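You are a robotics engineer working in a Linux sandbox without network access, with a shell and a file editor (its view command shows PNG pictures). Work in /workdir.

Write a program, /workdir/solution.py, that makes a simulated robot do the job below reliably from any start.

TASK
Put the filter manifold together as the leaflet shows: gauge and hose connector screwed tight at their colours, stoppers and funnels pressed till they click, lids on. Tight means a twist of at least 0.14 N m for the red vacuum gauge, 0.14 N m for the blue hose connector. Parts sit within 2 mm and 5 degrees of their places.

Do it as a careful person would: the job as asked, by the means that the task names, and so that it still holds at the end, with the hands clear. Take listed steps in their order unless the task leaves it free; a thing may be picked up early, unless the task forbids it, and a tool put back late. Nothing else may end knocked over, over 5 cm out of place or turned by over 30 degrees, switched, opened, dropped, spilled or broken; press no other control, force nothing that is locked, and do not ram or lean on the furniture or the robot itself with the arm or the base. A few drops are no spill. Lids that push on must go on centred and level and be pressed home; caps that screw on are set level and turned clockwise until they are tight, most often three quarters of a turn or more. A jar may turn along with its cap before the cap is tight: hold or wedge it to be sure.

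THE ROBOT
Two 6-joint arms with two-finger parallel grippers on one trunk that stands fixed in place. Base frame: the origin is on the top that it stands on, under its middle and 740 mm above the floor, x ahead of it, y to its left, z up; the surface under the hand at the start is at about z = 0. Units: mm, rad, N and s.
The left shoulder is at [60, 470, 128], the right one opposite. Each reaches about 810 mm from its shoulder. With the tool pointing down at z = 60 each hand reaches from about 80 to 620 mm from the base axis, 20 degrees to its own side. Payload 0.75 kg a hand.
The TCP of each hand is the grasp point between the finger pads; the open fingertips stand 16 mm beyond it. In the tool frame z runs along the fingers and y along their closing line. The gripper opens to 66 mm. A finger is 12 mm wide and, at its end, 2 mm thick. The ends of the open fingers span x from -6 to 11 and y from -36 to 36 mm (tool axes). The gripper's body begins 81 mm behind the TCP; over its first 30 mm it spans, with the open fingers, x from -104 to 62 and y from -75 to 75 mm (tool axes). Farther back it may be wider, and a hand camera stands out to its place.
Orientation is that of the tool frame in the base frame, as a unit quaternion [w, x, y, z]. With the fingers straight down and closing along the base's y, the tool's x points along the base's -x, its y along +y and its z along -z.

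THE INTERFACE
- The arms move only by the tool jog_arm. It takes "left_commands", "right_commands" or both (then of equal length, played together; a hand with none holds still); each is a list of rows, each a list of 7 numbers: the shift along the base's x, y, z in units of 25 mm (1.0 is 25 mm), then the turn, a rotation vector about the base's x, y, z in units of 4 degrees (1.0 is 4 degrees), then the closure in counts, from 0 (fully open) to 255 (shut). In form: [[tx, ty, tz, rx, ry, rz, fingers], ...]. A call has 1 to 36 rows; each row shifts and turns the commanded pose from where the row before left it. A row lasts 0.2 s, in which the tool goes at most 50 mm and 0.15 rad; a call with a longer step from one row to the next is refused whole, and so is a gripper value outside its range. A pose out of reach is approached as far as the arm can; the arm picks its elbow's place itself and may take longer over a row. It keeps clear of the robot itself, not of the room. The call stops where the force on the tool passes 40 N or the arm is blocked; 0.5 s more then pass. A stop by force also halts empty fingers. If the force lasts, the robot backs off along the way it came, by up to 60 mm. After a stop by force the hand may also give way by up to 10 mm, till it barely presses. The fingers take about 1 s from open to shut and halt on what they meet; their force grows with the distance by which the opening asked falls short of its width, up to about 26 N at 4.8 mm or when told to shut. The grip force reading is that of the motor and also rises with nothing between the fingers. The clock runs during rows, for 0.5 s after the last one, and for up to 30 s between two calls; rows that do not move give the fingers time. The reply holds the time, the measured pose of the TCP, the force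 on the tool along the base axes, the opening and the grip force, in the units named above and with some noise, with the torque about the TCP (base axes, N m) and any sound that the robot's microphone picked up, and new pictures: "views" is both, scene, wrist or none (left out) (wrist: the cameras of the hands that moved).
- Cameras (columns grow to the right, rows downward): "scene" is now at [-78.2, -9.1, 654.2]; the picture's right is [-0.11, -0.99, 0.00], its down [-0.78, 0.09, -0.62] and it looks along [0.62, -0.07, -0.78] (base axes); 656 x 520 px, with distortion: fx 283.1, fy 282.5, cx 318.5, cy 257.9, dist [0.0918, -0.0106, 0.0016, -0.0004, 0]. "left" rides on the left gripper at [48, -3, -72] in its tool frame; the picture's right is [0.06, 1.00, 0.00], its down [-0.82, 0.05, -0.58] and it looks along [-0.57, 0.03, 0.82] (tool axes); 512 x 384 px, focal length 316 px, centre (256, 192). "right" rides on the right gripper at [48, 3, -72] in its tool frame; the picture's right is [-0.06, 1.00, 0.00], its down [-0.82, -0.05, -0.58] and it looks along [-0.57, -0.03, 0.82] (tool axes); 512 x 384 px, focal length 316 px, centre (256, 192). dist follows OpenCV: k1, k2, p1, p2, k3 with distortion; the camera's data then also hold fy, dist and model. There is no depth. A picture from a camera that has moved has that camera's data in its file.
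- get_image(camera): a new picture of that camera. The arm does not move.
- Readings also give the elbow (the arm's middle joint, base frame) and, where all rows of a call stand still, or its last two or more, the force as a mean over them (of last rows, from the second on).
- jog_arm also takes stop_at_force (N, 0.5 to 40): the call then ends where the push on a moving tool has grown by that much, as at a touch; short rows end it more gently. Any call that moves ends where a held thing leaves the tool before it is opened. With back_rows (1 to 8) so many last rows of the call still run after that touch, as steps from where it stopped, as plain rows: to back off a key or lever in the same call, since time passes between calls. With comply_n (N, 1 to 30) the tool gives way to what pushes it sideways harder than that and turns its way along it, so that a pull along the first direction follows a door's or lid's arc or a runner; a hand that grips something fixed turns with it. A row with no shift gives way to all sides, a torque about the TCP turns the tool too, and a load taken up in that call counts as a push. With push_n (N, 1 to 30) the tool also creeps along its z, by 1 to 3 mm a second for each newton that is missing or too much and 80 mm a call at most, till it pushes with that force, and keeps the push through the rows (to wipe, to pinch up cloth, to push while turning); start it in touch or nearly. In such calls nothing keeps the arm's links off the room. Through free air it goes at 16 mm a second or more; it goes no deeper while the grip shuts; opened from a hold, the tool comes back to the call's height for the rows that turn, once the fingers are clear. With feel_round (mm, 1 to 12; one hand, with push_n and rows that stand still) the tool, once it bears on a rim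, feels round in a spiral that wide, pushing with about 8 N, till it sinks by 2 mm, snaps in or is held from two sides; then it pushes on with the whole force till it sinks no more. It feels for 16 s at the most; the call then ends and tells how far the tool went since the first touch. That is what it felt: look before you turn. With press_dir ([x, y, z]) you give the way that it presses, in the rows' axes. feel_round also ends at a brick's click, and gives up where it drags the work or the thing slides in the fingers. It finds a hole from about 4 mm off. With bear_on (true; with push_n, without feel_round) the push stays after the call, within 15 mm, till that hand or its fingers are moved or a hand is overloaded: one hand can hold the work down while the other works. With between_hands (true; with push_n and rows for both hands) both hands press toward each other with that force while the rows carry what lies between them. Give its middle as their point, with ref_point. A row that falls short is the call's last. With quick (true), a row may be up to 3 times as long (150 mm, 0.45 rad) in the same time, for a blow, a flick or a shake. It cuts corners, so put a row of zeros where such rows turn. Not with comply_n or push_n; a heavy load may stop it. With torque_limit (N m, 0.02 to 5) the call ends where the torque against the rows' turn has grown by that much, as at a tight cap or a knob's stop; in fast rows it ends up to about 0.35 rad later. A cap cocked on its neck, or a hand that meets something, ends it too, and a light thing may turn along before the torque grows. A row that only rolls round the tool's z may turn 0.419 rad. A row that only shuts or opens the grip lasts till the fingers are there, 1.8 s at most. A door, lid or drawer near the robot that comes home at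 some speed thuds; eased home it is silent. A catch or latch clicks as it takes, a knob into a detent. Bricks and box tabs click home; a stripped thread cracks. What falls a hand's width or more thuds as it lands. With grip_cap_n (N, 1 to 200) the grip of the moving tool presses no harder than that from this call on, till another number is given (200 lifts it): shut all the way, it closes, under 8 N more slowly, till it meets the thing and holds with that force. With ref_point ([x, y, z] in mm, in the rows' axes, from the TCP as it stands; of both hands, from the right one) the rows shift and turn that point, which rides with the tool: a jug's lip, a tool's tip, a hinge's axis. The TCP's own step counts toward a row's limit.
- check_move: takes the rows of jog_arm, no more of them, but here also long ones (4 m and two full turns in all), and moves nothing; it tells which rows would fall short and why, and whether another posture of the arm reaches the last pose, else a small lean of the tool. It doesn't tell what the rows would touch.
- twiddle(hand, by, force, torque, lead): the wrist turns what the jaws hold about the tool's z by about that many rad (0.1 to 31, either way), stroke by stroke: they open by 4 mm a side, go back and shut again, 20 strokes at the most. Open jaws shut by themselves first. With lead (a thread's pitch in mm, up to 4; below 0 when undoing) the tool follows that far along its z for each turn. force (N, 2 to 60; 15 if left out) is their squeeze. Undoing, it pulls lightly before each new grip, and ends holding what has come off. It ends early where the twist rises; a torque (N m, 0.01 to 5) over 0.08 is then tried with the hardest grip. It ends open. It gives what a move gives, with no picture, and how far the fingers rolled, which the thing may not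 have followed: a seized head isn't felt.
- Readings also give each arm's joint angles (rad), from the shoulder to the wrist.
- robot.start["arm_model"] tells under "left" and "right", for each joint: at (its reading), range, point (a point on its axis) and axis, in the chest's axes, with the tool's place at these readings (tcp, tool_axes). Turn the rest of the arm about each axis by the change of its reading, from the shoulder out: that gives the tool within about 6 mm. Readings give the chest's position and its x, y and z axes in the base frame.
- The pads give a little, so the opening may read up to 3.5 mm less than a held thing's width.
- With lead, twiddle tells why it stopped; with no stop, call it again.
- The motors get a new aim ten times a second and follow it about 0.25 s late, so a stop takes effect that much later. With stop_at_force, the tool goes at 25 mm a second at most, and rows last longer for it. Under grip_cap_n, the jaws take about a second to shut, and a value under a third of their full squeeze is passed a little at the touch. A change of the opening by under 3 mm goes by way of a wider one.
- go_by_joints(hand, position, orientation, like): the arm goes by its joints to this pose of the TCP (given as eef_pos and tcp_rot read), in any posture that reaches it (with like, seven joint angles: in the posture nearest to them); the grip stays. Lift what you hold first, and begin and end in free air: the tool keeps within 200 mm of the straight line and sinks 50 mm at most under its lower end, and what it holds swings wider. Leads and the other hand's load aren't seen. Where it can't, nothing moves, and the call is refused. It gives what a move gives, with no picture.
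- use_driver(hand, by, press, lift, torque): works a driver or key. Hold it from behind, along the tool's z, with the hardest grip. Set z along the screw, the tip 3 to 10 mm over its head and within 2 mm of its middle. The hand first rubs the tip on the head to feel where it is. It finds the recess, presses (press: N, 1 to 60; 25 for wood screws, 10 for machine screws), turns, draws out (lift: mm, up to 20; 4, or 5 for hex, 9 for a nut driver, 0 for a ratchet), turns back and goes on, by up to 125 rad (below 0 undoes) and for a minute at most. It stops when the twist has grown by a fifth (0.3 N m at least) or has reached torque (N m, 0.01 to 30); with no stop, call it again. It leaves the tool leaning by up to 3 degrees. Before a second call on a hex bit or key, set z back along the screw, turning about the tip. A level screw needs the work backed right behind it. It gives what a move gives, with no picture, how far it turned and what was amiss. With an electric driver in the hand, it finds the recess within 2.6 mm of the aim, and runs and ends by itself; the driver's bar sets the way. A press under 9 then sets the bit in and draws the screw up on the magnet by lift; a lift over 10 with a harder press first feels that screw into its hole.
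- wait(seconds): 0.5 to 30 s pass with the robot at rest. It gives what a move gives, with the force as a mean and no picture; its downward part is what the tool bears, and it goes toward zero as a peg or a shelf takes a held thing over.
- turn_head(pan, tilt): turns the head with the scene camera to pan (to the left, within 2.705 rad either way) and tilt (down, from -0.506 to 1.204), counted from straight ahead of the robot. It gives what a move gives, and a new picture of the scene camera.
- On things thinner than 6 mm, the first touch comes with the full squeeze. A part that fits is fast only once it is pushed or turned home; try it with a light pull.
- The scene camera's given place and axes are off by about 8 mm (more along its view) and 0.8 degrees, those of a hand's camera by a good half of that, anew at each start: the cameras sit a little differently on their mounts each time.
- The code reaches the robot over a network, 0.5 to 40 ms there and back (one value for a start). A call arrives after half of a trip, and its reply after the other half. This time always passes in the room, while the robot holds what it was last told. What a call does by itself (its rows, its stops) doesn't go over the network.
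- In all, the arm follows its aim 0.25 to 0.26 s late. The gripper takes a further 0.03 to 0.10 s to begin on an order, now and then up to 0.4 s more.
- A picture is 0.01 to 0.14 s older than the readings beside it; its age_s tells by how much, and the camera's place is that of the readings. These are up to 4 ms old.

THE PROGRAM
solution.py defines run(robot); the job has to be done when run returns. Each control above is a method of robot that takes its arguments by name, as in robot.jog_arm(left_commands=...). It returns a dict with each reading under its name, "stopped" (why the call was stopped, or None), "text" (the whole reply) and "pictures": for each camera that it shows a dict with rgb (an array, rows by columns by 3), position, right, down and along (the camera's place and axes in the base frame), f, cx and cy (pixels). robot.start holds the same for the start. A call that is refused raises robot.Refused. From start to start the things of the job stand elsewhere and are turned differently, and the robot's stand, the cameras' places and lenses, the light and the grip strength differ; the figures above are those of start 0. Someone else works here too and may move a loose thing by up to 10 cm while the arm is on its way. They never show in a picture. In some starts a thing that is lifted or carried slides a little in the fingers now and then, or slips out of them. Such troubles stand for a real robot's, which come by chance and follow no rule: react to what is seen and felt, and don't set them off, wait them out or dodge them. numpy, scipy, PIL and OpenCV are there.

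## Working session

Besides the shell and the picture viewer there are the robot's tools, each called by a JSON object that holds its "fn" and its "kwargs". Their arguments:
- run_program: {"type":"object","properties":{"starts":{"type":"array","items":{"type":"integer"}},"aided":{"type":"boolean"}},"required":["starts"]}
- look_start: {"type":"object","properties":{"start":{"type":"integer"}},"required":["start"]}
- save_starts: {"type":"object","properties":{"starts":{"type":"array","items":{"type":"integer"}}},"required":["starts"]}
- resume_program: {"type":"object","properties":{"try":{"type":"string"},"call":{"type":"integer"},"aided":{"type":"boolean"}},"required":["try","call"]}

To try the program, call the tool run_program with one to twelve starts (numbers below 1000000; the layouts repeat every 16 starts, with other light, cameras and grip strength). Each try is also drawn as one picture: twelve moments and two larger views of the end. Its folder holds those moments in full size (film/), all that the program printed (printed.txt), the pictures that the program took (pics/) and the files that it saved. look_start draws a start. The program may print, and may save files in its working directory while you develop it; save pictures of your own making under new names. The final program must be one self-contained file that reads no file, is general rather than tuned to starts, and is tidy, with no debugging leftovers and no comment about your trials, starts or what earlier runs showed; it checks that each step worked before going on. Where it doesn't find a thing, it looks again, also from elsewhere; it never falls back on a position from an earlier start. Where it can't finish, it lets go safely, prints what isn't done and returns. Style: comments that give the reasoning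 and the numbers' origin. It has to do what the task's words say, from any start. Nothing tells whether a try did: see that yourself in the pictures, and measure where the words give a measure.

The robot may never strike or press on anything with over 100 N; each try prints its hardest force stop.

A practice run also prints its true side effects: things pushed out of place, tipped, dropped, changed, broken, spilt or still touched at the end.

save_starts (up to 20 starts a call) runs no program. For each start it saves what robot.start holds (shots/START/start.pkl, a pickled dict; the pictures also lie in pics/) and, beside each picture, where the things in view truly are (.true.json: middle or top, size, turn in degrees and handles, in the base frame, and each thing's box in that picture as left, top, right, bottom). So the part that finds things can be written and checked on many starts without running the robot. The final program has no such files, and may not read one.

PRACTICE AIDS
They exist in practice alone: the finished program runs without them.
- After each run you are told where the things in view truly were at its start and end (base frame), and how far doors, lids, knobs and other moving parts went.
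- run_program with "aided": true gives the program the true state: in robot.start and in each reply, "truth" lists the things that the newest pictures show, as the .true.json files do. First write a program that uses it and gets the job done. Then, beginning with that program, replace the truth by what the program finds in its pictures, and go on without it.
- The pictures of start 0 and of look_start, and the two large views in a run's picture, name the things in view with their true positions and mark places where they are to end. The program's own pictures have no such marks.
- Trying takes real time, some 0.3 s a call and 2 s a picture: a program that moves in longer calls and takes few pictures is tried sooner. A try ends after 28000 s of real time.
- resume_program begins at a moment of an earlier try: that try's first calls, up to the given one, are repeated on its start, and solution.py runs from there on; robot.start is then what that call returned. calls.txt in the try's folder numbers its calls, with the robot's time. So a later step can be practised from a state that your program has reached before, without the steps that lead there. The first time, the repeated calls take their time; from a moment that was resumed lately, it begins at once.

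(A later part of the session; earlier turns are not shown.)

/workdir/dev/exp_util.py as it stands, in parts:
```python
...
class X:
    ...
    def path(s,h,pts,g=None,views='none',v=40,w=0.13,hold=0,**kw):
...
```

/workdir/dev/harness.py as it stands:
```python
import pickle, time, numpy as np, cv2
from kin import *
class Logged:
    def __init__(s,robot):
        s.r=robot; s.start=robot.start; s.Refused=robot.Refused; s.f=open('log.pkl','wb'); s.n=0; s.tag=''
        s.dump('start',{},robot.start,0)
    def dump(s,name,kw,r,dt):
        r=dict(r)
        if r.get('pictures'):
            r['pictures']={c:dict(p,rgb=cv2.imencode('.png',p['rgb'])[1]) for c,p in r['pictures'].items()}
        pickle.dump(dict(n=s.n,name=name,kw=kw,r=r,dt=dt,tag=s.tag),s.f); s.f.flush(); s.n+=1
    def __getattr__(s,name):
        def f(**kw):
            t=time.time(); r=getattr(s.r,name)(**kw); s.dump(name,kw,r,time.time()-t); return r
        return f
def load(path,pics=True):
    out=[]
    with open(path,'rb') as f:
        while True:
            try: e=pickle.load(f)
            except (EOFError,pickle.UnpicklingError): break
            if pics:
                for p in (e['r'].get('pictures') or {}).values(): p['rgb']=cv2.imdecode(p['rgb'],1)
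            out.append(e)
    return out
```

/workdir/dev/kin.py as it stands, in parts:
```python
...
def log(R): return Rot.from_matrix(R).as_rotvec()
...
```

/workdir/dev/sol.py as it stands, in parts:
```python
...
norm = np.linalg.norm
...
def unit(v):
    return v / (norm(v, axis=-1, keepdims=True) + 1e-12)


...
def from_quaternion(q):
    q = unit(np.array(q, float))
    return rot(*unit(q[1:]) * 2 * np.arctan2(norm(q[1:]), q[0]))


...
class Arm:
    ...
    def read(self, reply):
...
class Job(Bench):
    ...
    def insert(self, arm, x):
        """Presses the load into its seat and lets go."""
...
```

```bash
cd /workdir && sed -n 291,560p dev/src/70_job.py; cat dev/devtail.py
```

```text
        # A base or a frit slides in by its weight. Held to the end, it would lever the stopper out of its latch.
        floor = dict(base=-6 if inside else 8, frit=4.3).get(kind, -6)
        try:
            height = self.lower(arm, seat, k.entry, LATCH_PUSH if wants_click else k.push, floor,
                                lambda: wants_click and self.clicks(x) >= k.latches)
        finally:
            self.calibration.unsettle(2.5, 0.012)
        if not -5 < height < max(k.entry - 2, floor + 1.3):
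            raise Trouble("the %s misses its seat" % kind)
        self.fitted[kind, x] = Part(kind, self.seat(kind, x))
        self.withdraw(arm)
        note("  released", self.sounds, self.latched[x])

    def inspect(self, kind, x):
        """Looks at a seat from the side, where height shows well. Returns the part there, in the seat's frame."""
        fitted, M = self.fitted.get((kind, x)), None
        for turn in (20, -50, 80):
            point = apply(self.calibration.manifold @ self.seat(kind, x), KINDS[kind].top.height * 0.6 * UP)
            arm = self.nearest_arm(point)
            if not self.look_from(arm, point, 200, turn * arm.sign, 25):
                continue
            M = self.see_manifold(arm, fitted)
            if M is None:
                self.calibration.unsettle(6, 0.03)
                continue
            view = self.screened(arm, fitted)
            part = Part(kind, M @ self.seat(kind, x))
            note("VIEW", view, arm.side, "inspect", kind, part.pose, view.screens)
            # Guided by its seat, or else askew; the latter has to be plain to see.
            fits = [view.fit(part.model(pose()), shifted(part.pose, rise * UP), part.doubt(shift, lean))
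                    for rise, shift, lean in ((1, (.5, .5, 2), .008), (4, 3, .1))]
            fit = fits[fits[1].quality > fits[0].quality + 0.08]
            note("inspect", kind, x, ["%.2f" % f.quality for f in fits], "colour %.2f" % colouring(view, kind, fit.pose),
                 [(inv(part.pose) @ f.pose)[:3, 3].round(1) for f in fits], ["%.1f" % np.degrees(angle(f.pose[:3, 2], UP)) for f in fits])
            if (credit(view, kind, fit) > 0.45 and fit.pose[2, 3] > part.pose[2, 3] - 2.5
                    and (kind != "frit" or shows_side(view, fit.pose))):
                return Part(kind, inv(part.pose) @ fit.pose)
        if M is None:
            self.find_manifold_again()
            raise Trouble("the manifold has moved")
        return None

    # ---- screwing

    def stroke(self, arm, kind, x, tilt):
        """The tool's poses for one clockwise stroke, 0.06 rad apart so that the torque's rise is caught in time.

        Upright, only the wrist rolls. A port too far off for that needs a tilted hand, which swings round it.
        """
        port = pose(apply(self.calibration.manifold @ self.seat(kind, x), 2.8 * UP))
        half = 0.72 if tilt else 2.4
        return [port @ wrench_hold(kind, bearing(port[:3, 3] - arm.shoulder) + turn, tilt)
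                for turn in np.arange(half, -half - 0.01, -0.06)]

    def stroke_cost(self, arm, kind, x, tilt):
        poses = self.stroke(arm, kind, x, tilt)
        qs = [arm.solve(T) for T in poses[::4] + [backed(poses[len(poses) // 2], 40)]]
        if any(q is None for q in qs):
            return np.inf
        solids = self.solids(self.fitted[kind, x])
        room = min(self.clearance(arm, q, KINDS[kind].top.width + 14, solids) for q in qs)
        return self.effort(arm, qs) / 3 + crowding(room, 5, 0) + (tilt > 0) * 2 + (tilt / 0.2) ** 2

    def tighten(self, arm, idle):
        """Rolls on in small steps, and returns how high the twist got over what free turning reads."""
        most = 0
        for _ in range(10):
            arm.send([arm.aim - (0, 0, 0, 0, 0, 0.025 * arm.sign)], rest=2)
            most = max(most, arm.twist - idle)
            note("    tighten q6 %.3f twist %.2f" % (arm.q[5], arm.twist), arm.width, self.sounds)
            if most > FIRM:
                break
        return most

    def screw(self, kind, x):
        """Turns a part that rests in its port till it is tight. Home is a good three turns down."""
        options = [(self.stroke_cost(arm, kind, x, tilt), (arm, tilt))
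                   for arm in self.arms for tilt in rad([0, 7, 11, 15, 20, 25])]
        cost, (arm, tilt) = min(options, key=lambda o: o[0])
        note("screw", kind, arm.side, "tilt %.0f cost %.1f" % (np.degrees(tilt), cost))
        if cost == np.inf:
            raise Trouble("no way to turn the %s" % kind)
        poses, opening = self.stroke(arm, kind, x, tilt), KINDS[kind].top.width + 14
        arm.spread(opening)
        self.travel(arm, arm.solve(backed(poses[len(poses) // 2], 40)), rest=2, views="wrist")
        self.see_manifold(arm, self.fitted[kind, x])
        poses = self.stroke(arm, kind, x, tilt)
        arm.glide(backed(poses[len(poses) // 2], 18), speed=10, rest=2)
        self.close_in(arm, poses[len(poses) // 2])
        idle, twists = [0.06], [0, 0]             # what the wrist's own friction reads, and what each stroke reached
        for count in range(int(32 / (0.06 * len(poses))) + 1):
            arm.move([arm.solve(T) for T in poses[len(poses) // (1 + (count == 0)) - 1::-2]], rest=2, views="wrist")
            self.see_manifold(arm, self.fitted[kind, x])
            poses = self.stroke(arm, kind, x, tilt)
            qs = [arm.solve(T) for T in poses]
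            if any(q is None for q in qs):
                raise Trouble("the port has slid out of reach")
            arm.creep(poses[0], (0, 0, 10))
            note("  stroke", count, gap(poses[0], arm.tool()) * DEG, arm.force)
            arm.grip(0)
            self.calibration.unsettle(1.5, 0.008)
            if not self.holds(arm, KINDS[kind].top.width):
                raise Trouble("the fingers missed the %s" % kind)
            try:
                arm.move([arm.q + q - qs[0] for q in qs[1:]], rest=1, torque_limit=0.12)
                stopped = arm.twist > 0.15
                idle += [arm.twist] * (not stopped)
            except Jolt:
                stopped = True
            note("    turned to %.2f twist %.2f" % (arm.q[5], arm.twist), gap(poses[-1], arm.tool()) * DEG, arm.force, arm.width, arm.reply["stopped"], self.sounds)
            twists.append(self.tighten(arm, np.median(idle)) if stopped else 0)
            arm.grip(opening)
            # Weak fingers slip a little short of the aim. A hand that merely binds reads as much, but not every time.
            if twists[-1] > FIRM or min(twists[-3:]) > 1.25 * TIGHT:
                self.tight.add(kind)
                break
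            if stopped:
                arm.anchor()
        arm.glide(backed(arm.tool(), 25), speed=12)
        arm.move([self.raised(arm, arm.q, 150)], speed=15)
        arm.anchor()

    # ---- the steps

    def fetch(self, kind, x):
        """Takes up a part for a seat; or only brings it nearer, if it has to be gripped anew."""
        parts = [part for part in self.loose if part.kind == kind]
        askew = [part for part in parts if self.is_over(part.pose, kind, x, 25, 45)]
        move, rest = self.plan(askew or parts, self.calibration.manifold @ self.seat(kind, x))
        self.pick(*move)
        if not askew or rest is not None:
            self.lift(move.arm)
        if rest is not None:
            self.put_down(move.arm, rest)

    def check(self, kind, x, cures):
        """Whether the part on this seat is home. If it is not, the cure is begun."""
        seen, k = self.inspect(kind, x), KINDS[kind]
        if seen is None:
            del self.fitted[kind, x]
            self.strayed = True
            return False
        # Of the 2 mm and 5 degrees allowed, 40 % are left for the camera's errors, unless cures have not helped.
        lenient = next(cures) > 2
        height, share = seen.pose[2, 3], 1 if lenient else 0.6
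        centred = norm(seen.pose[:2, 3]) < 2 and angle(seen.pose[:3, 2], UP) < rad(5 * share)
        if kind in ("base", "frit") and self.clicks(x) < 1:
            height -= 1.5                         # the stopper has popped up; pressing the funnel will drive it home
        note("check", self.clicks(x), k.latches)
        if kind in THREADED and centred and height < 6.5:
            if kind in self.tight and height < 2 * share:
                return True
            self.screw(kind, x)
        elif centred and height < 2 * share and (lenient or self.clicks(x) >= k.latches):
            return True
        else:
            del self.fitted[kind, x]
            seen.pose = self.calibration.manifold @ self.seat(kind, x) @ seen.pose
            seen.cov = seen.doubt(0.7, 0.01)
            self.loose.append(seen)
        return False

    def recover(self, kind, x):
        """Brings the working arm into free air, and takes stock of what it holds."""
        arm, self.strayed = self.busy, True
        if arm is None:
            return
        self.shunned.append(self.goal)
        arm.send([], rest=5)
        if self.load is not None and not self.holds(arm, grip_of(kind, self.load.tilt()).width):
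            self.load = None                      # it has slipped out
        if self.load is None:
            if self.is_over(arm.tool(), kind, x, 35, 170):      # the part may be on its seat; the next look will tell
                self.fitted[kind, x] = Part(kind, self.seat(kind, x))
                self.loose = [part for part in self.loose if not self.is_over(part.pose, kind, x, 25, 45)]
            if arm.closure == 255:
                arm.grip(arm.width + 12)
        with contextlib.suppress(Jolt):
            arm.glide(shifted(arm.tool(), 30 * UP) if self.load else backed(arm.tool(), 30), speed=10)
        arm.move([self.raised(arm, arm.q, arm.tool()[2, 3] + 20)], speed=15)
        arm.anchor()

    def advance(self, kind, x, cures):
        """Does the next thing for one seat, whatever the state of affairs. Whether its part is seen to be home."""
        note("TRY")
        seat = self.calibration.manifold @ self.seat(kind, x)
        if (kind, x) in self.fitted:
            return self.check(kind, x, cures)
        if self.load is None:
            if kind in self.lacking() and (self.strayed or all(part.kind != kind for part in self.loose)):
                self.search(kind)
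            self.strayed = False
            self.fetch(kind, x)
        elif self.load.tilt() > OVERTURNED:
            self.turn_over(self.busy, seat)
        elif self.place_options(self.busy, self.load, seat)[0] > 30:
            self.set_aside()                      # it sits oddly in the fingers, or it is the other arm's turn
        else:
            self.insert(self.busy, x)
        return False

    def fit(self, kind, x):
        """Works on one seat till its part is home. If it fails again and again, the part is gripped anew."""
        cures, self.shunned = itertools.count(1), []
        for troubles in range(12):
            try:
                if troubles:
                    self.recover(kind, x)
                    if self.load is not None and troubles % 3 == 0:
                        self.set_aside()
                        self.loose.pop()          # it may have been seen wrongly, so it is looked at afresh
                if any(self.advance(kind, x, cures) for _ in range(24)):
                    self.clicks(x)
                    return
                break
            except (Trouble, Jolt, self.robot.Refused) as trouble:
                note("TROUBLE", kind, x, repr(trouble))
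                print("Trying again: %s" % trouble)
        raise Failure("the %s will not go home" % kind)

    def begin(self):
        for arm in self.arms:
            arm.anchor()
            self.park(arm)
        self.survey()

    def work_off(self):
        while self.todo:
            # The seat farthest from the parts comes first, since a tilted hand needs the room over the nearer ones.
            kind = self.todo[0][0]
            source = np.mean([part.middle() for part in self.loose if part.kind == kind] or [0 * UP], 0)
            x = max((x for other, x in self.todo if other == kind),
                    key=lambda x: norm(apply(self.calibration.manifold, (x, 0, 0)) - source))
            note("STEP", kind, x, "clock", (self.busy or self.arms[0]).reply["clock"])
            self.fit(kind, x)
            self.todo.remove((kind, x))

    def assemble(self):
        self.begin()
        self.work_off()
        self.todo = [("lid", x) for x in CUP_X]   # a last look: a lid that is still home shows that its stack is
        self.work_off()

    def stand_clear(self):
        if self.load is not None:
            self.set_aside()
        if self.busy:
            self.park(self.busy)


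def run(robot):
    job = Job(robot)
    for work in (job.assemble, job.stand_clear):
        try:
            work()
        except (Trouble, Failure, Jolt, robot.Refused) as trouble:
            print("Stopped:", trouble)
    print("Not done: " + ", ".join(kind for kind, _ in job.todo) if job.todo else "The manifold is assembled.")
import time,pickle,types,copy,traceback
from harness import Logged
np.set_printoptions(precision=1,suppress=True,linewidth=200)
_m=types.ModuleType(__name__); _m.__dict__.update(globals()); sys.modules[__name__]=_m
DEG=np.array([1,1,1,57.3,57.3,57.3]); LOG=open('notes.txt','w'); RB=[None]; JOB=[None]
class P(pickle.Pickler):
    def persistent_id(s,o):
        if o is RB[0]: return 'robot'
        if isinstance(o,dict) and 'rgb' in o: return 'pic'
        for k,v in SHAPES.items():
            if o is v: return 'shape '+k
class U(pickle.Unpickler):
    def persistent_load(s,p): return RB[0] if p=='robot' else None if p=='pic' else SHAPES[p[6:]]
def note(*a):
    if a and a[0]=='VIEW':
        v=a[1]; P(VIEWS).dump(dict(n=RB[0].n-1,pose=v.pose,hidden=np.packbits(v.hidden),rest=a[2:])); VIEWS.flush(); return
    if a and a[0] in ('STEP','TRY'):
        with open('ck_%d.pkl'%(RB[0].n-1),'wb') as f: P(f).dump(JOB[0])
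    print(RB[0].n-1,*a,file=LOG,flush=True)
VIEWS=open('views.pkl','wb')
_run=run; _Job=Job; _init=Job.__init__
def _new_init(s,robot):
    if RESUME:
        s.__dict__.update(other_hand=[],goal=None,shunned=[],duds=[],strayed=False,bare=np.zeros(TABLE.shape[:2]))
        s.__dict__.update(U(open(RESUME,'rb')).load().__dict__)
        for a in s.arms: a.reply=dict(a.reply,pictures={})
        s.begin=lambda: None
    else: _init(s,robot)
    JOB[0]=s
Job.__init__=_new_init
P.reducer_override=lambda s,o: (str,('',)) if isinstance(o,types.LambdaType) and o.__name__=='<lambda>' else NotImplemented
def run(robot):
    RB[0]=Logged(robot); t=time.process_time()
    if RESUME: RB[0].n=int(RESUME.split('ck_')[1][:-4])+1
    try: _run(RB[0])
    except Exception: print(''.join(traceback.format_exc().splitlines(True)[-9:])); note(traceback.format_exc())
    finally: note('END cpu %.0f'%(time.process_time()-t))
```

```bash
cd /workdir && cat runs/021*/notes.txt | grep -E "^[0-9]+ +manifold q" | awk '{print $6}' | sort -n | awk '{a[NR]=$1} END{print NR, a[1],a[2],a[5],a[10],a[20],a[int(NR*.05)],a[int(NR*.5)]}'; cat runs/021*/notes.txt | grep -cE "manifold None"; awk '$1>=700 && $1<=760' runs/021_start103/notes.txt | grep -v "lower\|travel" | cut -c1-200 | head -50; cat dev/ed.py; cat dev/brief.py
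```

```text
1007 12 13 14 22 39 57 216
33
700   load ['0.75', '0.75'] mid [ 5.  -0.1 10.9] slid [0. 0. 0.] axis [  0.4   0.3 -57.3] w 14.4
700   manifold q 0.88 n 134 [ 0.1 -0.1 -0.5  0.   0.1 -0.1] [337.2 -76.7]
715     ease [-0.2 -0.4  0.3  0.1 -0.1  0. ] [1.2 2.8 4.2] []
718   released [] 2
718 TRY
719   manifold q 0.68 n 361 [-0.7  0.6  0.3  0.1  0.1  0. ] [337.3 -76.8]
719 inspect lid -82.8 ['0.81', '0.81'] colour 1.00 [array([-0.1,  1.3, -0.8]), array([ 0.2,  1.4, -1. ])] ['0.6', '0.8']
719 check 2 2
719 STEP lid 82.8 clock 1579.0
719 TRY
720   manifold q 0.70 n 154 [-1.1  0.  -0.   0.   0.3  0.2] [337.9 -77.1]
720 inspect lid 82.8 ['0.79', '0.79'] colour 1.00 [array([-0.4,  0.9, -0. ]), array([-0.4,  0.9, -0. ])] ['0.5', '0.7']
720 check 2 2
720 STEP lid 0.0 clock 1581.8
720 TRY
721   manifold q 0.62 n 303 [-0.9  0.2  0.8 -0.  -0.  -0.2] [337.1 -76.9]
721 inspect lid 0.0 ['0.81', '0.82'] colour 1.00 [array([ 1.8, -0.9, -0.3]), array([ 2.6, -0.6, -1.1])] ['0.5', '0.9']
721 check 2 2
721 TRY
721 plan direct 0.8 ('right', array([339., -77., 174.]), 10)
721 pick lid right tilt 10
722   part lid q 0.76 n 144 colour 1.00 [-1.2  0.   0.3  0.3  0.2  0. ] at [338.1 -77.2 173.9]
723   part lid q 0.75 n 157 colour 1.00 [-0.2 -0.1  0.2 -0.3 -0.  -0. ] at [337.8 -77.3 174.1]
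726   closed in [-0.5  0.4  0.  -0.  -0.   0. ] [0.7 1.  4.2]
728   gripped 14.5
728 TRY
730     ease [ 0.2  0.5 -0.3  0.1  0.   0. ] [-2.3 -2.7  3.2] []
733   released [] 2
733 TRY
734   manifold q 0.64 n 298 [ 1.1 -0.6  0.7 -0.1 -0.2 -0. ] [335.6 -76.3]
734 inspect lid 0.0 ['0.80', '0.82'] colour 1.00 [array([ 1.6, -1. , -0.1]), array([ 2.4, -0.8, -0.9])] ['0.6', '1.0']
734 check 2 2
734 STEP lid -82.8 clock 1602.8
734 TRY
735   manifold q 0.67 n 367 [ 0.9  0.1  0.7  0.1 -0.  -0. ] [336.2 -76.5]
735 inspect lid -82.8 ['0.82', '0.82'] colour 1.00 [array([-0.2,  1.1, -0.7]), array([ 0. ,  1.2, -0.9])] ['0.8', '1.0']
735 check 2 2
736 END cpu 117
def sub(name,old,new,count=1):
    import glob
    p=glob.glob(f'/workdir/dev/src/{name}*.py')[0]; s=open(p).read()
    assert s.count(old)==count,(name,s.count(old),old[:60])
    open(p,'w').write(s.replace(old,new))
def between(name,start,end,new):
    import glob
    p=glob.glob(f'/workdir/dev/src/{name}*.py')[0]; s=open(p).read()
    assert s.count(start)==1,(name,s.count(start),start); i=s.index(start); j=s.index(end,i+1) if end else len(s)
    open(p,'w').write(s[:i]+new+s[j:])
import sys,re,glob,os
sys.path.insert(0,'/workdir/dev')
from harness import load
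for d in sorted(glob.glob('/workdir/runs/%s_*'%sys.argv[1]),key=lambda s:int(s.split('start')[1])):
    T=open(d+'/notes.txt').read().splitlines(); L=load(d+'/log.pkl',pics=False)
    ex=[l for l in T if ' examine ' in l]
    print('==',os.path.basename(d),'calls',L[-1]['n'],'clock %.0f'%L[-1]['r']['clock'],'examined',len(ex),T[-1][-12:],'heard',' '.join('%d%s'%(e['n'],e['r']['heard']) for e in L if e['r'].get('heard') and e['r']['heard']!='snap'))
    out=[]
    for l in T:
        w=l.split()
        if len(w)<2: continue
        if w[1]=='STEP': out.append('|%s %s'%(w[0],w[2][:4]))
        elif w[1]=='pick': out.append(w[3][0]+w[5])
        elif w[1]=='screw': out.append('S'+w[3][0]+w[5])
        elif w[1]=='TROUBLE': out.append('!%s:%s'%(w[0],re.sub(r'^\w+\(.(the )?','',' '.join(w[4:]))[:46].rstrip("')\"")))
        elif w[1]=='travel' and float(w[-1])<-3: out.append('spare%s@%s'%(w[-1],w[0]))
    print(' '.join(out))
```

```bash
cd /workdir && cat dev/harness.py | head -60; ls runs/021_start103; python - <<'E'
import sys; sys.path.insert(0,'dev')
from harness import load
L=load('runs/021_start103/log.pkl',pics=False)
for e in L[-3:]:
    t=e['r'].get('truth')
    if t: print(e['n'],str(t)[:2500])
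E
```

```text
import pickle, time, numpy as np, cv2
from kin import *
class Logged:
    def __init__(s,robot):
        s.r=robot; s.start=robot.start; s.Refused=robot.Refused; s.f=open('log.pkl','wb'); s.n=0; s.tag=''
        s.dump('start',{},robot.start,0)
    def dump(s,name,kw,r,dt):
        r=dict(r)
        if r.get('pictures'):
            r['pictures']={c:dict(p,rgb=cv2.imencode('.png',p['rgb'])[1]) for c,p in r['pictures'].items()}
        pickle.dump(dict(n=s.n,name=name,kw=kw,r=r,dt=dt,tag=s.tag),s.f); s.f.flush(); s.n+=1
    def __getattr__(s,name):
        def f(**kw):
            t=time.time(); r=getattr(s.r,name)(**kw); s.dump(name,kw,r,time.time()-t); return r
        return f
def load(path,pics=True):
    out=[]
    with open(path,'rb') as f:
        while True:
            try: e=pickle.load(f)
            except (EOFError,pickle.UnpicklingError): break
            if pics:
                for p in (e['r'].get('pictures') or {}).values(): p['rgb']=cv2.imdecode(p['rgb'],1)
            out.append(e)
    return out
calls.txt
ck_152.pkl
ck_153.pkl
ck_161.pkl
ck_175.pkl
ck_21.pkl
ck_279.pkl
ck_280.pkl
ck_290.pkl
ck_309.pkl
ck_311.pkl
ck_320.pkl
ck_341.pkl
ck_343.pkl
ck_352.pkl
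ck_373.pkl
ck_375.pkl
ck_384.pkl
ck_407.pkl
ck_409.pkl
ck_418.pkl
ck_442.pkl
ck_445.pkl
ck_455.pkl
ck_480.pkl
ck_482.pkl
ck_491.pkl
ck_506.pkl
ck_508.pkl
ck_517.pkl
ck_531.pkl
ck_533.pkl
ck_543.pkl
ck_555.pkl
ck_557.pkl
ck_565.pkl
ck_581.pkl
ck_582.pkl
ck_590.pkl
ck_608.pkl
ck_609.pkl
ck_617.pkl
ck_631.pkl
ck_632.pkl
ck_640.pkl
ck_659.pkl
ck_660.pkl
ck_668.pkl
ck_689.pkl
ck_690.pkl
ck_698.pkl
ck_718.pkl
ck_719.pkl
ck_72.pkl
ck_720.pkl
ck_721.pkl
ck_728.pkl
ck_733.pkl
ck_734.pkl
ck_86.pkl
film
film.png
log.pkl
notes.txt
pics
printed.txt
solution.py
views.pkl
734 [{'name': 'steel manifold', 'centre': [336.0, -76.0, 38.0], 'size': [322.0, 120.0, 75.0], 'yaw': 13.0, 'tilt': 0, 'foot_top_z': [0.0, 75.0]}, {'name': 'filter base', 'centre': [256.0, -95.0, 85.0], 'size': [52.0, 52.0, 50.0], 'yaw': -78.0, 'tilt': 0, 'foot_top_z': [60.0, 111.0]}, {'name': 'glass frit', 'centre': [416.0, -58.0, 111.0], 'size': [44.0, 44.0, 9.0], 'yaw': -18.0, 'tilt': 0, 'foot_top_z': [106.0, 115.0]}, {'name': 'funnel lid', 'centre': [416.0, -57.0, 186.0], 'size': [60.0, 60.0, 25.0], 'yaw': -32.0, 'tilt': 0, 'foot_top_z': [174.0, 199.0]}, {'name': 'filter base', 'centre': [416.0, -58.0, 85.0], 'size': [52.0, 52.0, 50.0], 'yaw': -54.0, 'tilt': 0, 'foot_top_z': [60.0, 111.0]}, {'name': 'glass frit', 'centre': [336.0, -76.0, 111.0], 'size': [44.0, 44.0, 9.0], 'yaw': -167.0, 'tilt': 0, 'foot_top_z': [106.0, 115.0]}, {'name': 'funnel lid', 'centre': [337.0, -77.0, 186.0], 'size': [60.0, 60.0, 25.0], 'yaw': 59.0, 'tilt': 0, 'foot_top_z': [174.0, 199.0]}, {'name': 'filter base', 'centre': [336.0, -76.0, 85.0], 'size': [52.0, 52.0, 50.0], 'yaw': -118.0, 'tilt': 0, 'foot_top_z': [60.0, 111.0]}, {'name': 'glass frit', 'centre': [256.0, -95.0, 111.0], 'size': [44.0, 44.0, 9.0], 'yaw': -77.0, 'tilt': 0, 'foot_top_z':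 [106.0, 115.0]}, {'name': 'funnel lid', 'centre': [255.0, -94.0, 186.0], 'size': [60.0, 60.0, 25.0], 'yaw': -48.0, 'tilt': 0, 'foot_top_z': [174.0, 199.0]}, {'name': 'blue stopper', 'centre': [256.0, -94.0, 74.0], 'size': [36.0, 36.0, 25.0], 'yaw': 179.0, 'tilt': 0, 'foot_top_z': [61.0, 86.0]}, {'name': 'filter funnel', 'centre': [256.0, -95.0, 142.0], 'size': [60.0, 60.0, 78.0], 'yaw': 38.0, 'tilt': 0, 'foot_top_z': [103.0, 181.0]}, {'name': 'blue stopper', 'centre': [336.0, -76.0, 74.0], 'size': [36.0, 36.0, 25.0], 'yaw': 172.0, 'tilt': 0, 'foot_top_z': [61.0, 86.0]}, {'name': 'filter funnel', 'centre': [336.0, -76.0, 142.0], 'size': [60.0, 60.0, 78.0], 'yaw': 158.0, 'tilt': 0, 'foot_top_z': [103.0, 181.0]}, {'name': 'blue stopper', 'centre': [416.0, -58.0, 74.0], 'size': [36.0, 36.0, 25.0], 'yaw': 48.0, 'tilt': 0, 'foot_top_z': [61.0, 86.0]}, {'name': 'filter funnel', 'centre': [416.0, -58.0, 142.0], 'size': [60.0, 60.0, 78.0], 'yaw': -19.0, 'tilt': 0, 'foot_top_z': [103.0, 181.0]}]
735 [{'name': 'steel manifold', 'centre': [336.0, -76.0, 38.0], 'size': [322.0, 120.0, 75.0], 'yaw': 13.0, 'tilt': 0, 'foot_top_z': [0.0, 75.0]}, {'name': 'filter base', 'centre': [256.0, -95.0, 85.0], 'size': [52.0, 52.0, 50.0], 'yaw': -78.0, 'tilt': 0, 'foot_top_z': [60.0, 111.0]}, {'name': 'glass frit', 'centre': [416.0, -58.0, 111.0], 'size': [44.0, 44.0, 9.0], 'yaw': -18.0, 'tilt': 0, 'foot_top_z': [106.0, 115.0]}, {'name': 'funnel lid', 'centre': [416.0, -57.0, 186.0], 'size': [60.0, 60.0, 25.0], 'yaw': -32.0, 'tilt': 0, 'foot_top_z': [174.0, 199.0]}, {'name': 'filter base', 'centre': [416.0, -58.0, 85.0], 'size': [52.0, 52.0, 50.0], 'yaw': -54.0, 'tilt': 0, 'foot_top_z': [60.0, 111.0]}, {'name': 'glass frit', 'centre': [336.0, -76.0, 111.0], 'size': [44.0, 44.0, 9.0], 'yaw': -167.0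, 'tilt': 0, 'foot_top_z': [106.0, 115.0]}, {'name': 'funnel lid', 'centre': [337.0, -77.0, 186.0], 'size': [60.0, 60.0, 25.0], 'yaw': 59.0, 'tilt': 0, 'foot_top_z': [174.0, 199.0]}, {'name': 'filter base', 'centre': [336.0, -76.0, 85.0], 'size': [52.0, 52.0, 50.0], 'yaw': -118.0, 'tilt': 0, 'foot_top_z': [60.0, 111.0]}, {'name': 'glass frit', 'centre': [256.0, -95.0, 111.0], 'size': [44.0, 44.0, 9.0], 'yaw': -77.0, 'tilt': 0, 'foot_top_z': [106.0, 115.0]}, {'name': 'funnel lid', 'centre': [255.0, -94.0, 186.0], 'size': [60.0, 60.0, 25.0], 'yaw': -48.0, 'tilt': 0, 'foot_top_z': [174.0, 199.0]}, {'name': 'blue stopper', 'centre': [256.0, -94.0, 74.0], 'size': [36.0, 36.0, 25.0], 'yaw': 179.0, 'tilt': 0, 'foot_top_z': [61.0, 86.0]}, {'name': 'filter funnel', 'centre': [256.0, -95.0, 142.0], 'size': [60.0, 60.0, 78.0], 'yaw': 38.0, 'tilt': 0, 'foot_top_z': [103.0, 181.0]}, {'name': 'blue stopper', 'centre': [336.0, -76.0, 74.0], 'size': [36.0, 36.0, 25.0], 'yaw': 172.0, 'tilt': 0, 'foot_top_z': [61.0, 86.0]}, {'name': 'filter funnel', 'centre': [336.0, -76.0, 142.0], 'size': [60.0, 60.0, 78.0], 'yaw': 158.0, 'tilt': 0, 'foot_top_z': [103.0, 181.0]}, {'name': 'blue stopper', 'centre': [416.0, -58.0, 74.0], 'size': [36.0, 36.0, 25.0], 'yaw': 48.0, 'tilt': 0, 'foot_top_z': [61.0, 86.0]}, {'name': 'filter funnel', 'centre': [416.0, -58.0, 142.0], 'size': [60.0, 60.0, 78.0], 'yaw': -19.0, 'tilt': 0, 'foot_top_z': [103.0, 181.0]}]
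736 [{'name': 'steel manifold', 'centre': [336.0, -76.0, 38.0], 'size': [322.0, 120.0, 75.0], 'yaw': 13.0, 'tilt': 0, 'foot_top_z': [0.0, 75.0]}, {'name': 'filter base', 'centre': [256.0, -95.0, 85.0], 'size': [52.0, 52.0, 50.0], 'yaw': -78.0, 'tilt': 0, 'foot_top_z': [60.0, 111.0]}, {'name': 'glass frit', 'centre': [416.0, -58.0, 111.0], 'size': [44.0, 44.0, 9.0], 'yaw': -18.0, 'tilt': 0, 'foot_top_z': [106.0, 115.0]}, {'name': 'funnel lid', 'centre': [416.0, -57.0, 186.0], 'size': [60.0, 60.0, 25.0], 'yaw': -32.0, 'tilt': 0, 'foot_top_z': [174.0, 199.0]}, {'name': 'filter base', 'centre': [416.0, -58.0, 85.0], 'size': [52.0, 52.0, 50.0], 'yaw': -54.0, 'tilt': 0, 'foot_top_z': [60.0, 111.0]}, {'name': 'glass frit', 'centre': [336.0, -76.0, 111.0], 'size': [44.0, 44.0, 9.0], 'yaw': -167.0, 'tilt': 0, 'foot_top_z': [106.0, 115.0]}, {'name': 'funnel lid', 'centre': [337.0, -77.0, 186.0], 'size': [60.0, 60.0, 25.0], 'yaw': 59.0, 'tilt': 0, 'foot_top_z': [174.0, 199.0]}, {'name': 'filter base', 'centre': [336.0, -76.0, 85.0], 'size': [52.0, 52.0, 50.0], 'yaw': -118.0, 'tilt': 0, 'foot_top_z': [60.0, 111.0]}, {'name': 'glass frit', 'centre': [256.0, -95.0, 111.0], 'size': [44.0, 44.0, 9.0], 'yaw': -77.0, 'tilt': 0, 'foot_top_z': [106.0, 115.0]}, {'name': 'funnel lid', 'centre': [255.0, -94.0, 186.0], 'size': [60.0, 60.0, 25.0], 'yaw': -48.0, 'tilt': 0, 'foot_top_z': [174.0, 199.0]}, {'name': 'blue stopper', 'centre': [256.0, -94.0, 74.0], 'size': [36.0, 36.0, 25.0], 'yaw': 179.0, 'tilt': 0, 'foot_top_z': [61.0, 86.0]}, {'name': 'filter funnel', 'centre': [256.0, -95.0, 142.0], 'size': [60.0, 60.0, 78.0], 'yaw': 38.0, 'tilt': 0, 'foot_top_z': [103.0, 181.0]}, {'name': 'blue stopper', 'centre': [336.0, -76.0, 74.0], 'size': [36.0, 36.0, 25.0], 'yaw': 172.0, 'tilt': 0, 'foot_top_z':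 [61.0, 86.0]}, {'name': 'filter funnel', 'centre': [336.0, -76.0, 142.0], 'size': [60.0, 60.0, 78.0], 'yaw': 158.0, 'tilt': 0, 'foot_top_z': [103.0, 181.0]}, {'name': 'blue stopper', 'centre': [416.0, -58.0, 74.0], 'size': [36.0, 36.0, 25.0], 'yaw': 48.0, 'tilt': 0, 'foot_top_z': [61.0, 86.0]}, {'name': 'filter funnel', 'centre': [416.0, -58.0, 142.0], 'size': [60.0, 60.0, 78.0], 'yaw': -19.0, 'tilt': 0, 'foot_top_z': [103.0, 181.0]}]
```

```bash
cd /workdir && cat > dev/t_off.py <<'E'
import sys,glob,re; sys.path.insert(0,'/workdir/dev')
import numpy as np
from harness import load
np.set_printoptions(precision=1,suppress=True,linewidth=200)
allo={}
for run in sys.argv[1:]:
  for d in sorted(glob.glob('/workdir/runs/%s_*'%run)):
    L=load(d+'/log.pkl',pics=False)
    ts=[e['r'].get('truth') for e in L if e['r'].get('truth')]
    if not ts: continue
    t=ts[-1]
    st=[np.array(x['centre']) for x in t if x['name']=='blue stopper' and 70<x['centre'][2]<78]
    row=[]
    for name in ('filter base','glass frit','filter funnel','funnel lid'):
        for x in t:
            if x['name']==name and st:
                c=np.array(x['centre']); s=min(st,key=lambda s:np.linalg.norm((s-c)[:2])); o=(c-s)[:2]
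                if np.linalg.norm(o)<10:
                    allo.setdefault(name,[]).append(o)
                    if name=='funnel lid': row.append('%s t%s'%(o,x['tilt']))
    cam=[re.findall(r'array\(\[([^\]]*)\]',l)[0].replace(' ','') for l in open(d+'/notes.txt') if ' inspect lid' in l]
    print(d[-12:],*row,'cam',*cam[-3:])
for k,v in allo.items():
    v=np.array(v); print(k,len(v),'rms/axis %.2f'%np.sqrt((v**2).mean()),'max',np.sort(np.linalg.norm(v,axis=1))[-6:])
E
python dev/t_off.py 020 021
```

```text
/020_start80 [0. 0.] t0 [-1.  0.] t0 [-1. -1.] t0 cam -0.6,-0.6,-0.1 0.4,-0.2,0.4 0.,0.2,0.5
/020_start81 [0. 0.] t0 cam 0.2,-0.5,0.3 0.1,0.2,0.5 -0.2,0.2,0.3
/020_start83 [0. 0.] t0 [ 1. -1.] t0 [0. 1.] t0 cam 0.1,0.5,0.7 -0.5,0.4,0.7 1.1,0.7,-0.2
/020_start84 [1. 0.] t0 [0. 0.] t0 [0. 0.] t0 cam 0.8,0.4,-0.2 0.4,-0.,-0.1 0.9,-1.,0.2
/020_start86 [ 0. -2.] t0 [ 0. -1.] t0 [1. 1.] t0 cam 0.,0.1,0. -0.7,0.6,-0.7 -0.9,-0.8,0.5
/020_start87 [-1.  0.] t0 [-1.  0.] t0 [0. 1.] t0 cam -0.8,-0.6,-0.1 0.2,0.7,0.2 0.,0.6,0.5
/020_start88 cam 0.7,-0.,0.2 0.4,0.4,0.5
/020_start89 [0. 0.] t0 [-1.  0.] t0 [0. 0.] t0 cam -0.1,0.2,0.2 -0.3,-0.5,0.3 0.3,-0.1,0.2
/020_start91 [1. 0.] t0 [ 1. -1.] t0 [1. 0.] t0 cam 0.1,0.6,0.3 0.3,1.,0.3 -0.2,0.,0.1
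/020_start92 [0. 1.] t0 [0. 1.] t0 [ 1. -1.] t0 cam -0.4,0.2,0.5 0.9,1.1,-0. -1.2,0.2,0.4
/020_start94 [0. 0.] t0 [0. 0.] t0 [ 0. -1.] t0 cam -0.,0.5,-0. 0.4,0.2,0.1 -0.1,-0.4,0.2
/020_start95 [0. 1.] t0 [0. 0.] t0 [0. 0.] t0 cam -0.1,0.7,0.2 0.4,0.7,0.2 0.2,0.8,-0.3
021_start100 [0. 0.] t0 [0. 0.] t0 [ 1. -1.] t0 cam 1.2,-0.6,-0.3 -0.1,0.4,-0.5 0.6,0.4,0.2
021_start101 [-1.  0.] t0 [ 0. -1.] t0 [1. 0.] t0 cam 0.4,0.9,-0.4 0.,-0.2,-0.3 0.5,0.8,-0.2
021_start102 [ 1. -1.] t0 [0. 0.] t0 [1. 0.] t0 cam 0.2,0.5,0.6 -0.2,-0.3,-0.1 -0.8,-0.,-0.2
021_start103 [0. 1.] t0 [ 1. -1.] t0 [-1.  0.] t0 cam 1.8,-0.9,-0.3 1.6,-1.,-0.1 -0.2,1.1,-0.7
021_start104 [ 0. -1.] t0 [-1. -1.] t0 [0. 0.] t0 cam 0.2,1.1,-0.5 1.2,-0.2,0.4 -0.4,-0.6,-0.6
021_start105 [0. 1.] t0 [ 1. -1.] t0 [ 0. -1.] t0 cam -0.3,0.4,0.9 -0.8,-0.6,-0.1 0.7,-0.5,0.2
021_start106 [ 0. -1.] t0 [-1.  0.] t0 [ 0. -2.] t0 cam -0.7,-0.4,0.4 0.6,0.6,-0.3 -0.,0.6,-0.1
021_start109 [2. 0.] t0 [ 0. -1.] t0 [0. 0.] t0 cam 0.7,-0.3,0.4 0.9,-0.4,-0.6 0.2,0.4,-0.3
021_start110 [1. 0.] t0 [0. 0.] t0 [0. 0.] t0 cam -0.2,0.1,0.1 0.2,1.3,0.2 -0.,-0.6,-0.4
/021_start96 [-1.  1.] t0 [0. 1.] t0 [1. 0.] t0 cam 0.5,0.7,0.3 -0.6,-0.4,-0.5 -0.6,-0.1,1.
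/021_start97 [-1.  0.] t0 [ 1. -1.] t0 [0. 0.] t0 cam 0.,0.,0.4 1.,0.1,-0.3 -0.8,0.,-0.
/021_start98 [ 1. -1.] t0 [0. 0.] t0 [0. 0.] t0 cam -0.2,0.1,0.4 0.8,0.1,1. -1.1,-0.1,-0.3
filter base 61 rms/axis 0.42 max [1.  1.  1.  1.4 1.4 1.4]
glass frit 61 rms/axis 0.59 max [1.4 1.4 1.4 1.4 1.4 1.4]
filter funnel 68 rms/axis 0.45 max [1.  1.  1.4 1.4 1.4 1.4]
funnel lid 67 rms/axis 0.71 max [1.4 1.4 1.4 2.  2.  2. ]
```

```bash
cd /workdir && cat > dev/t_off2.py <<'E'
import sys,glob,re; sys.path.insert(0,'/workdir/dev')
import numpy as np
from harness import load
import sol
np.set_printoptions(precision=2,suppress=True,linewidth=200)
rows=[]
for run in sys.argv[1:]:
  for d in sorted(glob.glob('/workdir/runs/%s_*'%run)):
    L={e['n']:e for e in load(d+'/log.pkl',pics=False)}
    ts=[e['r'].get('truth') for e in L.values() if e['r'].get('truth')]
    if not ts: continue
    t=ts[-1]; kind=None
    T=open(d+'/notes.txt').read().splitlines()
    for i,l in enumerate(T):
        w=l.split()
        if len(w)>2 and w[1]=='pick': kind,side,tilt=w[2],w[3],float(w[5])
        if len(w)>1 and w[1]=='released' and kind=='lid':
            n=int(w[0])-3; r=L[n]['r']; R=sol.from_quaternion(r[side+'_tcp_rot']); p=np.array(r[side+'_eef_pos'])
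            near=lambda name:[np.array(x['centre'][:2]) for x in t if x['name']==name and np.linalg.norm(x['centre'][:2]-p[:2])<35]
            lid=near('funnel lid'); ref=near('blue stopper')+near('filter funnel')+near('filter base')
            if not lid or not ref: continue
            o=lid[0]-np.mean(ref,0); y=sol.unit(R[:2,1]); x=np.array([-y[1],y[0]])
            last=[q for q in T[:i] if ' lower ' in q or ' ease ' in q][-1]; e=np.array(re.findall(r'\[([^\]]*)\]',last)[0].split(),float)[:2]
            f=np.array(re.findall(r'\[([^\]]*)\]',last)[1].split(),float)[:2]
            rad=sol.unit(p[:2]-(60,470 if side=='left' else -470))
            rows.append([side=='left',tilt,o@x,o@y,e@x,e@y,o@rad,e@rad,f@x,f@y])
A=np.array(rows); print(len(A))
for s in (0,1):
    B=A[A[:,0]==s]; print('side',s,len(B),'mean',B.mean(0),'sd',B.std(0))
print(np.corrcoef(A[:,1:].T))
E
python dev/t_off2.py 019 020 021
```

```text
72
side 0 72 mean [ 0.    5.97  0.14 -0.11  0.4  -0.02 -0.07 -0.43 -2.77  0.12] sd [0.   9.52 0.63 0.69 0.94 0.45 0.62 0.95 4.87 1.84]
side 1 0 mean [nan nan nan nan nan nan nan nan nan nan] sd [nan nan nan nan nan nan nan nan nan nan]
[[ 1.   -0.15  0.05  0.23  0.07 -0.08 -0.27  0.01 -0.15]
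 [-0.15  1.    0.04  0.08  0.23 -0.73 -0.11  0.05  0.21]
 [ 0.05  0.04  1.    0.08 -0.03  0.03 -0.04  0.13  0.29]
 [ 0.23  0.08  0.08  1.    0.28 -0.1  -0.96  0.12 -0.1 ]
 [ 0.07  0.23 -0.03  0.28  1.   -0.19 -0.34  0.   -0.21]
 [-0.08 -0.73  0.03 -0.1  -0.19  1.    0.13 -0.06  0.07]
 [-0.27 -0.11 -0.04 -0.96 -0.34  0.13  1.   -0.12  0.03]
 [ 0.01  0.05  0.13  0.12  0.   -0.06 -0.12  1.    0.12]
 [-0.15  0.21  0.29 -0.1  -0.21  0.07  0.03  0.12  1.  ]]/workdir/dev/t_off2.py:29: RuntimeWarning: Mean of empty slice.
  B=A[A[:,0]==s]; print('side',s,len(B),'mean',B.mean(0),'sd',B.std(0))
numpy/_core/_methods.py:136: RuntimeWarning: invalid value encountered in divide
  ret = um.true_divide(
numpy/_core/_methods.py:222: RuntimeWarning: Degrees of freedom <= 0 for slice
  ret = _var(a, axis=axis, dtype=dtype, out=out, ddof=ddof,
numpy/_core/_methods.py:180: RuntimeWarning: invalid value encountered in divide
  arrmean = um.true_divide(arrmean, div, out=arrmean,
numpy/_core/_methods.py:211: RuntimeWarning: invalid value encountered in divide
  ret = um.true_divide(
```

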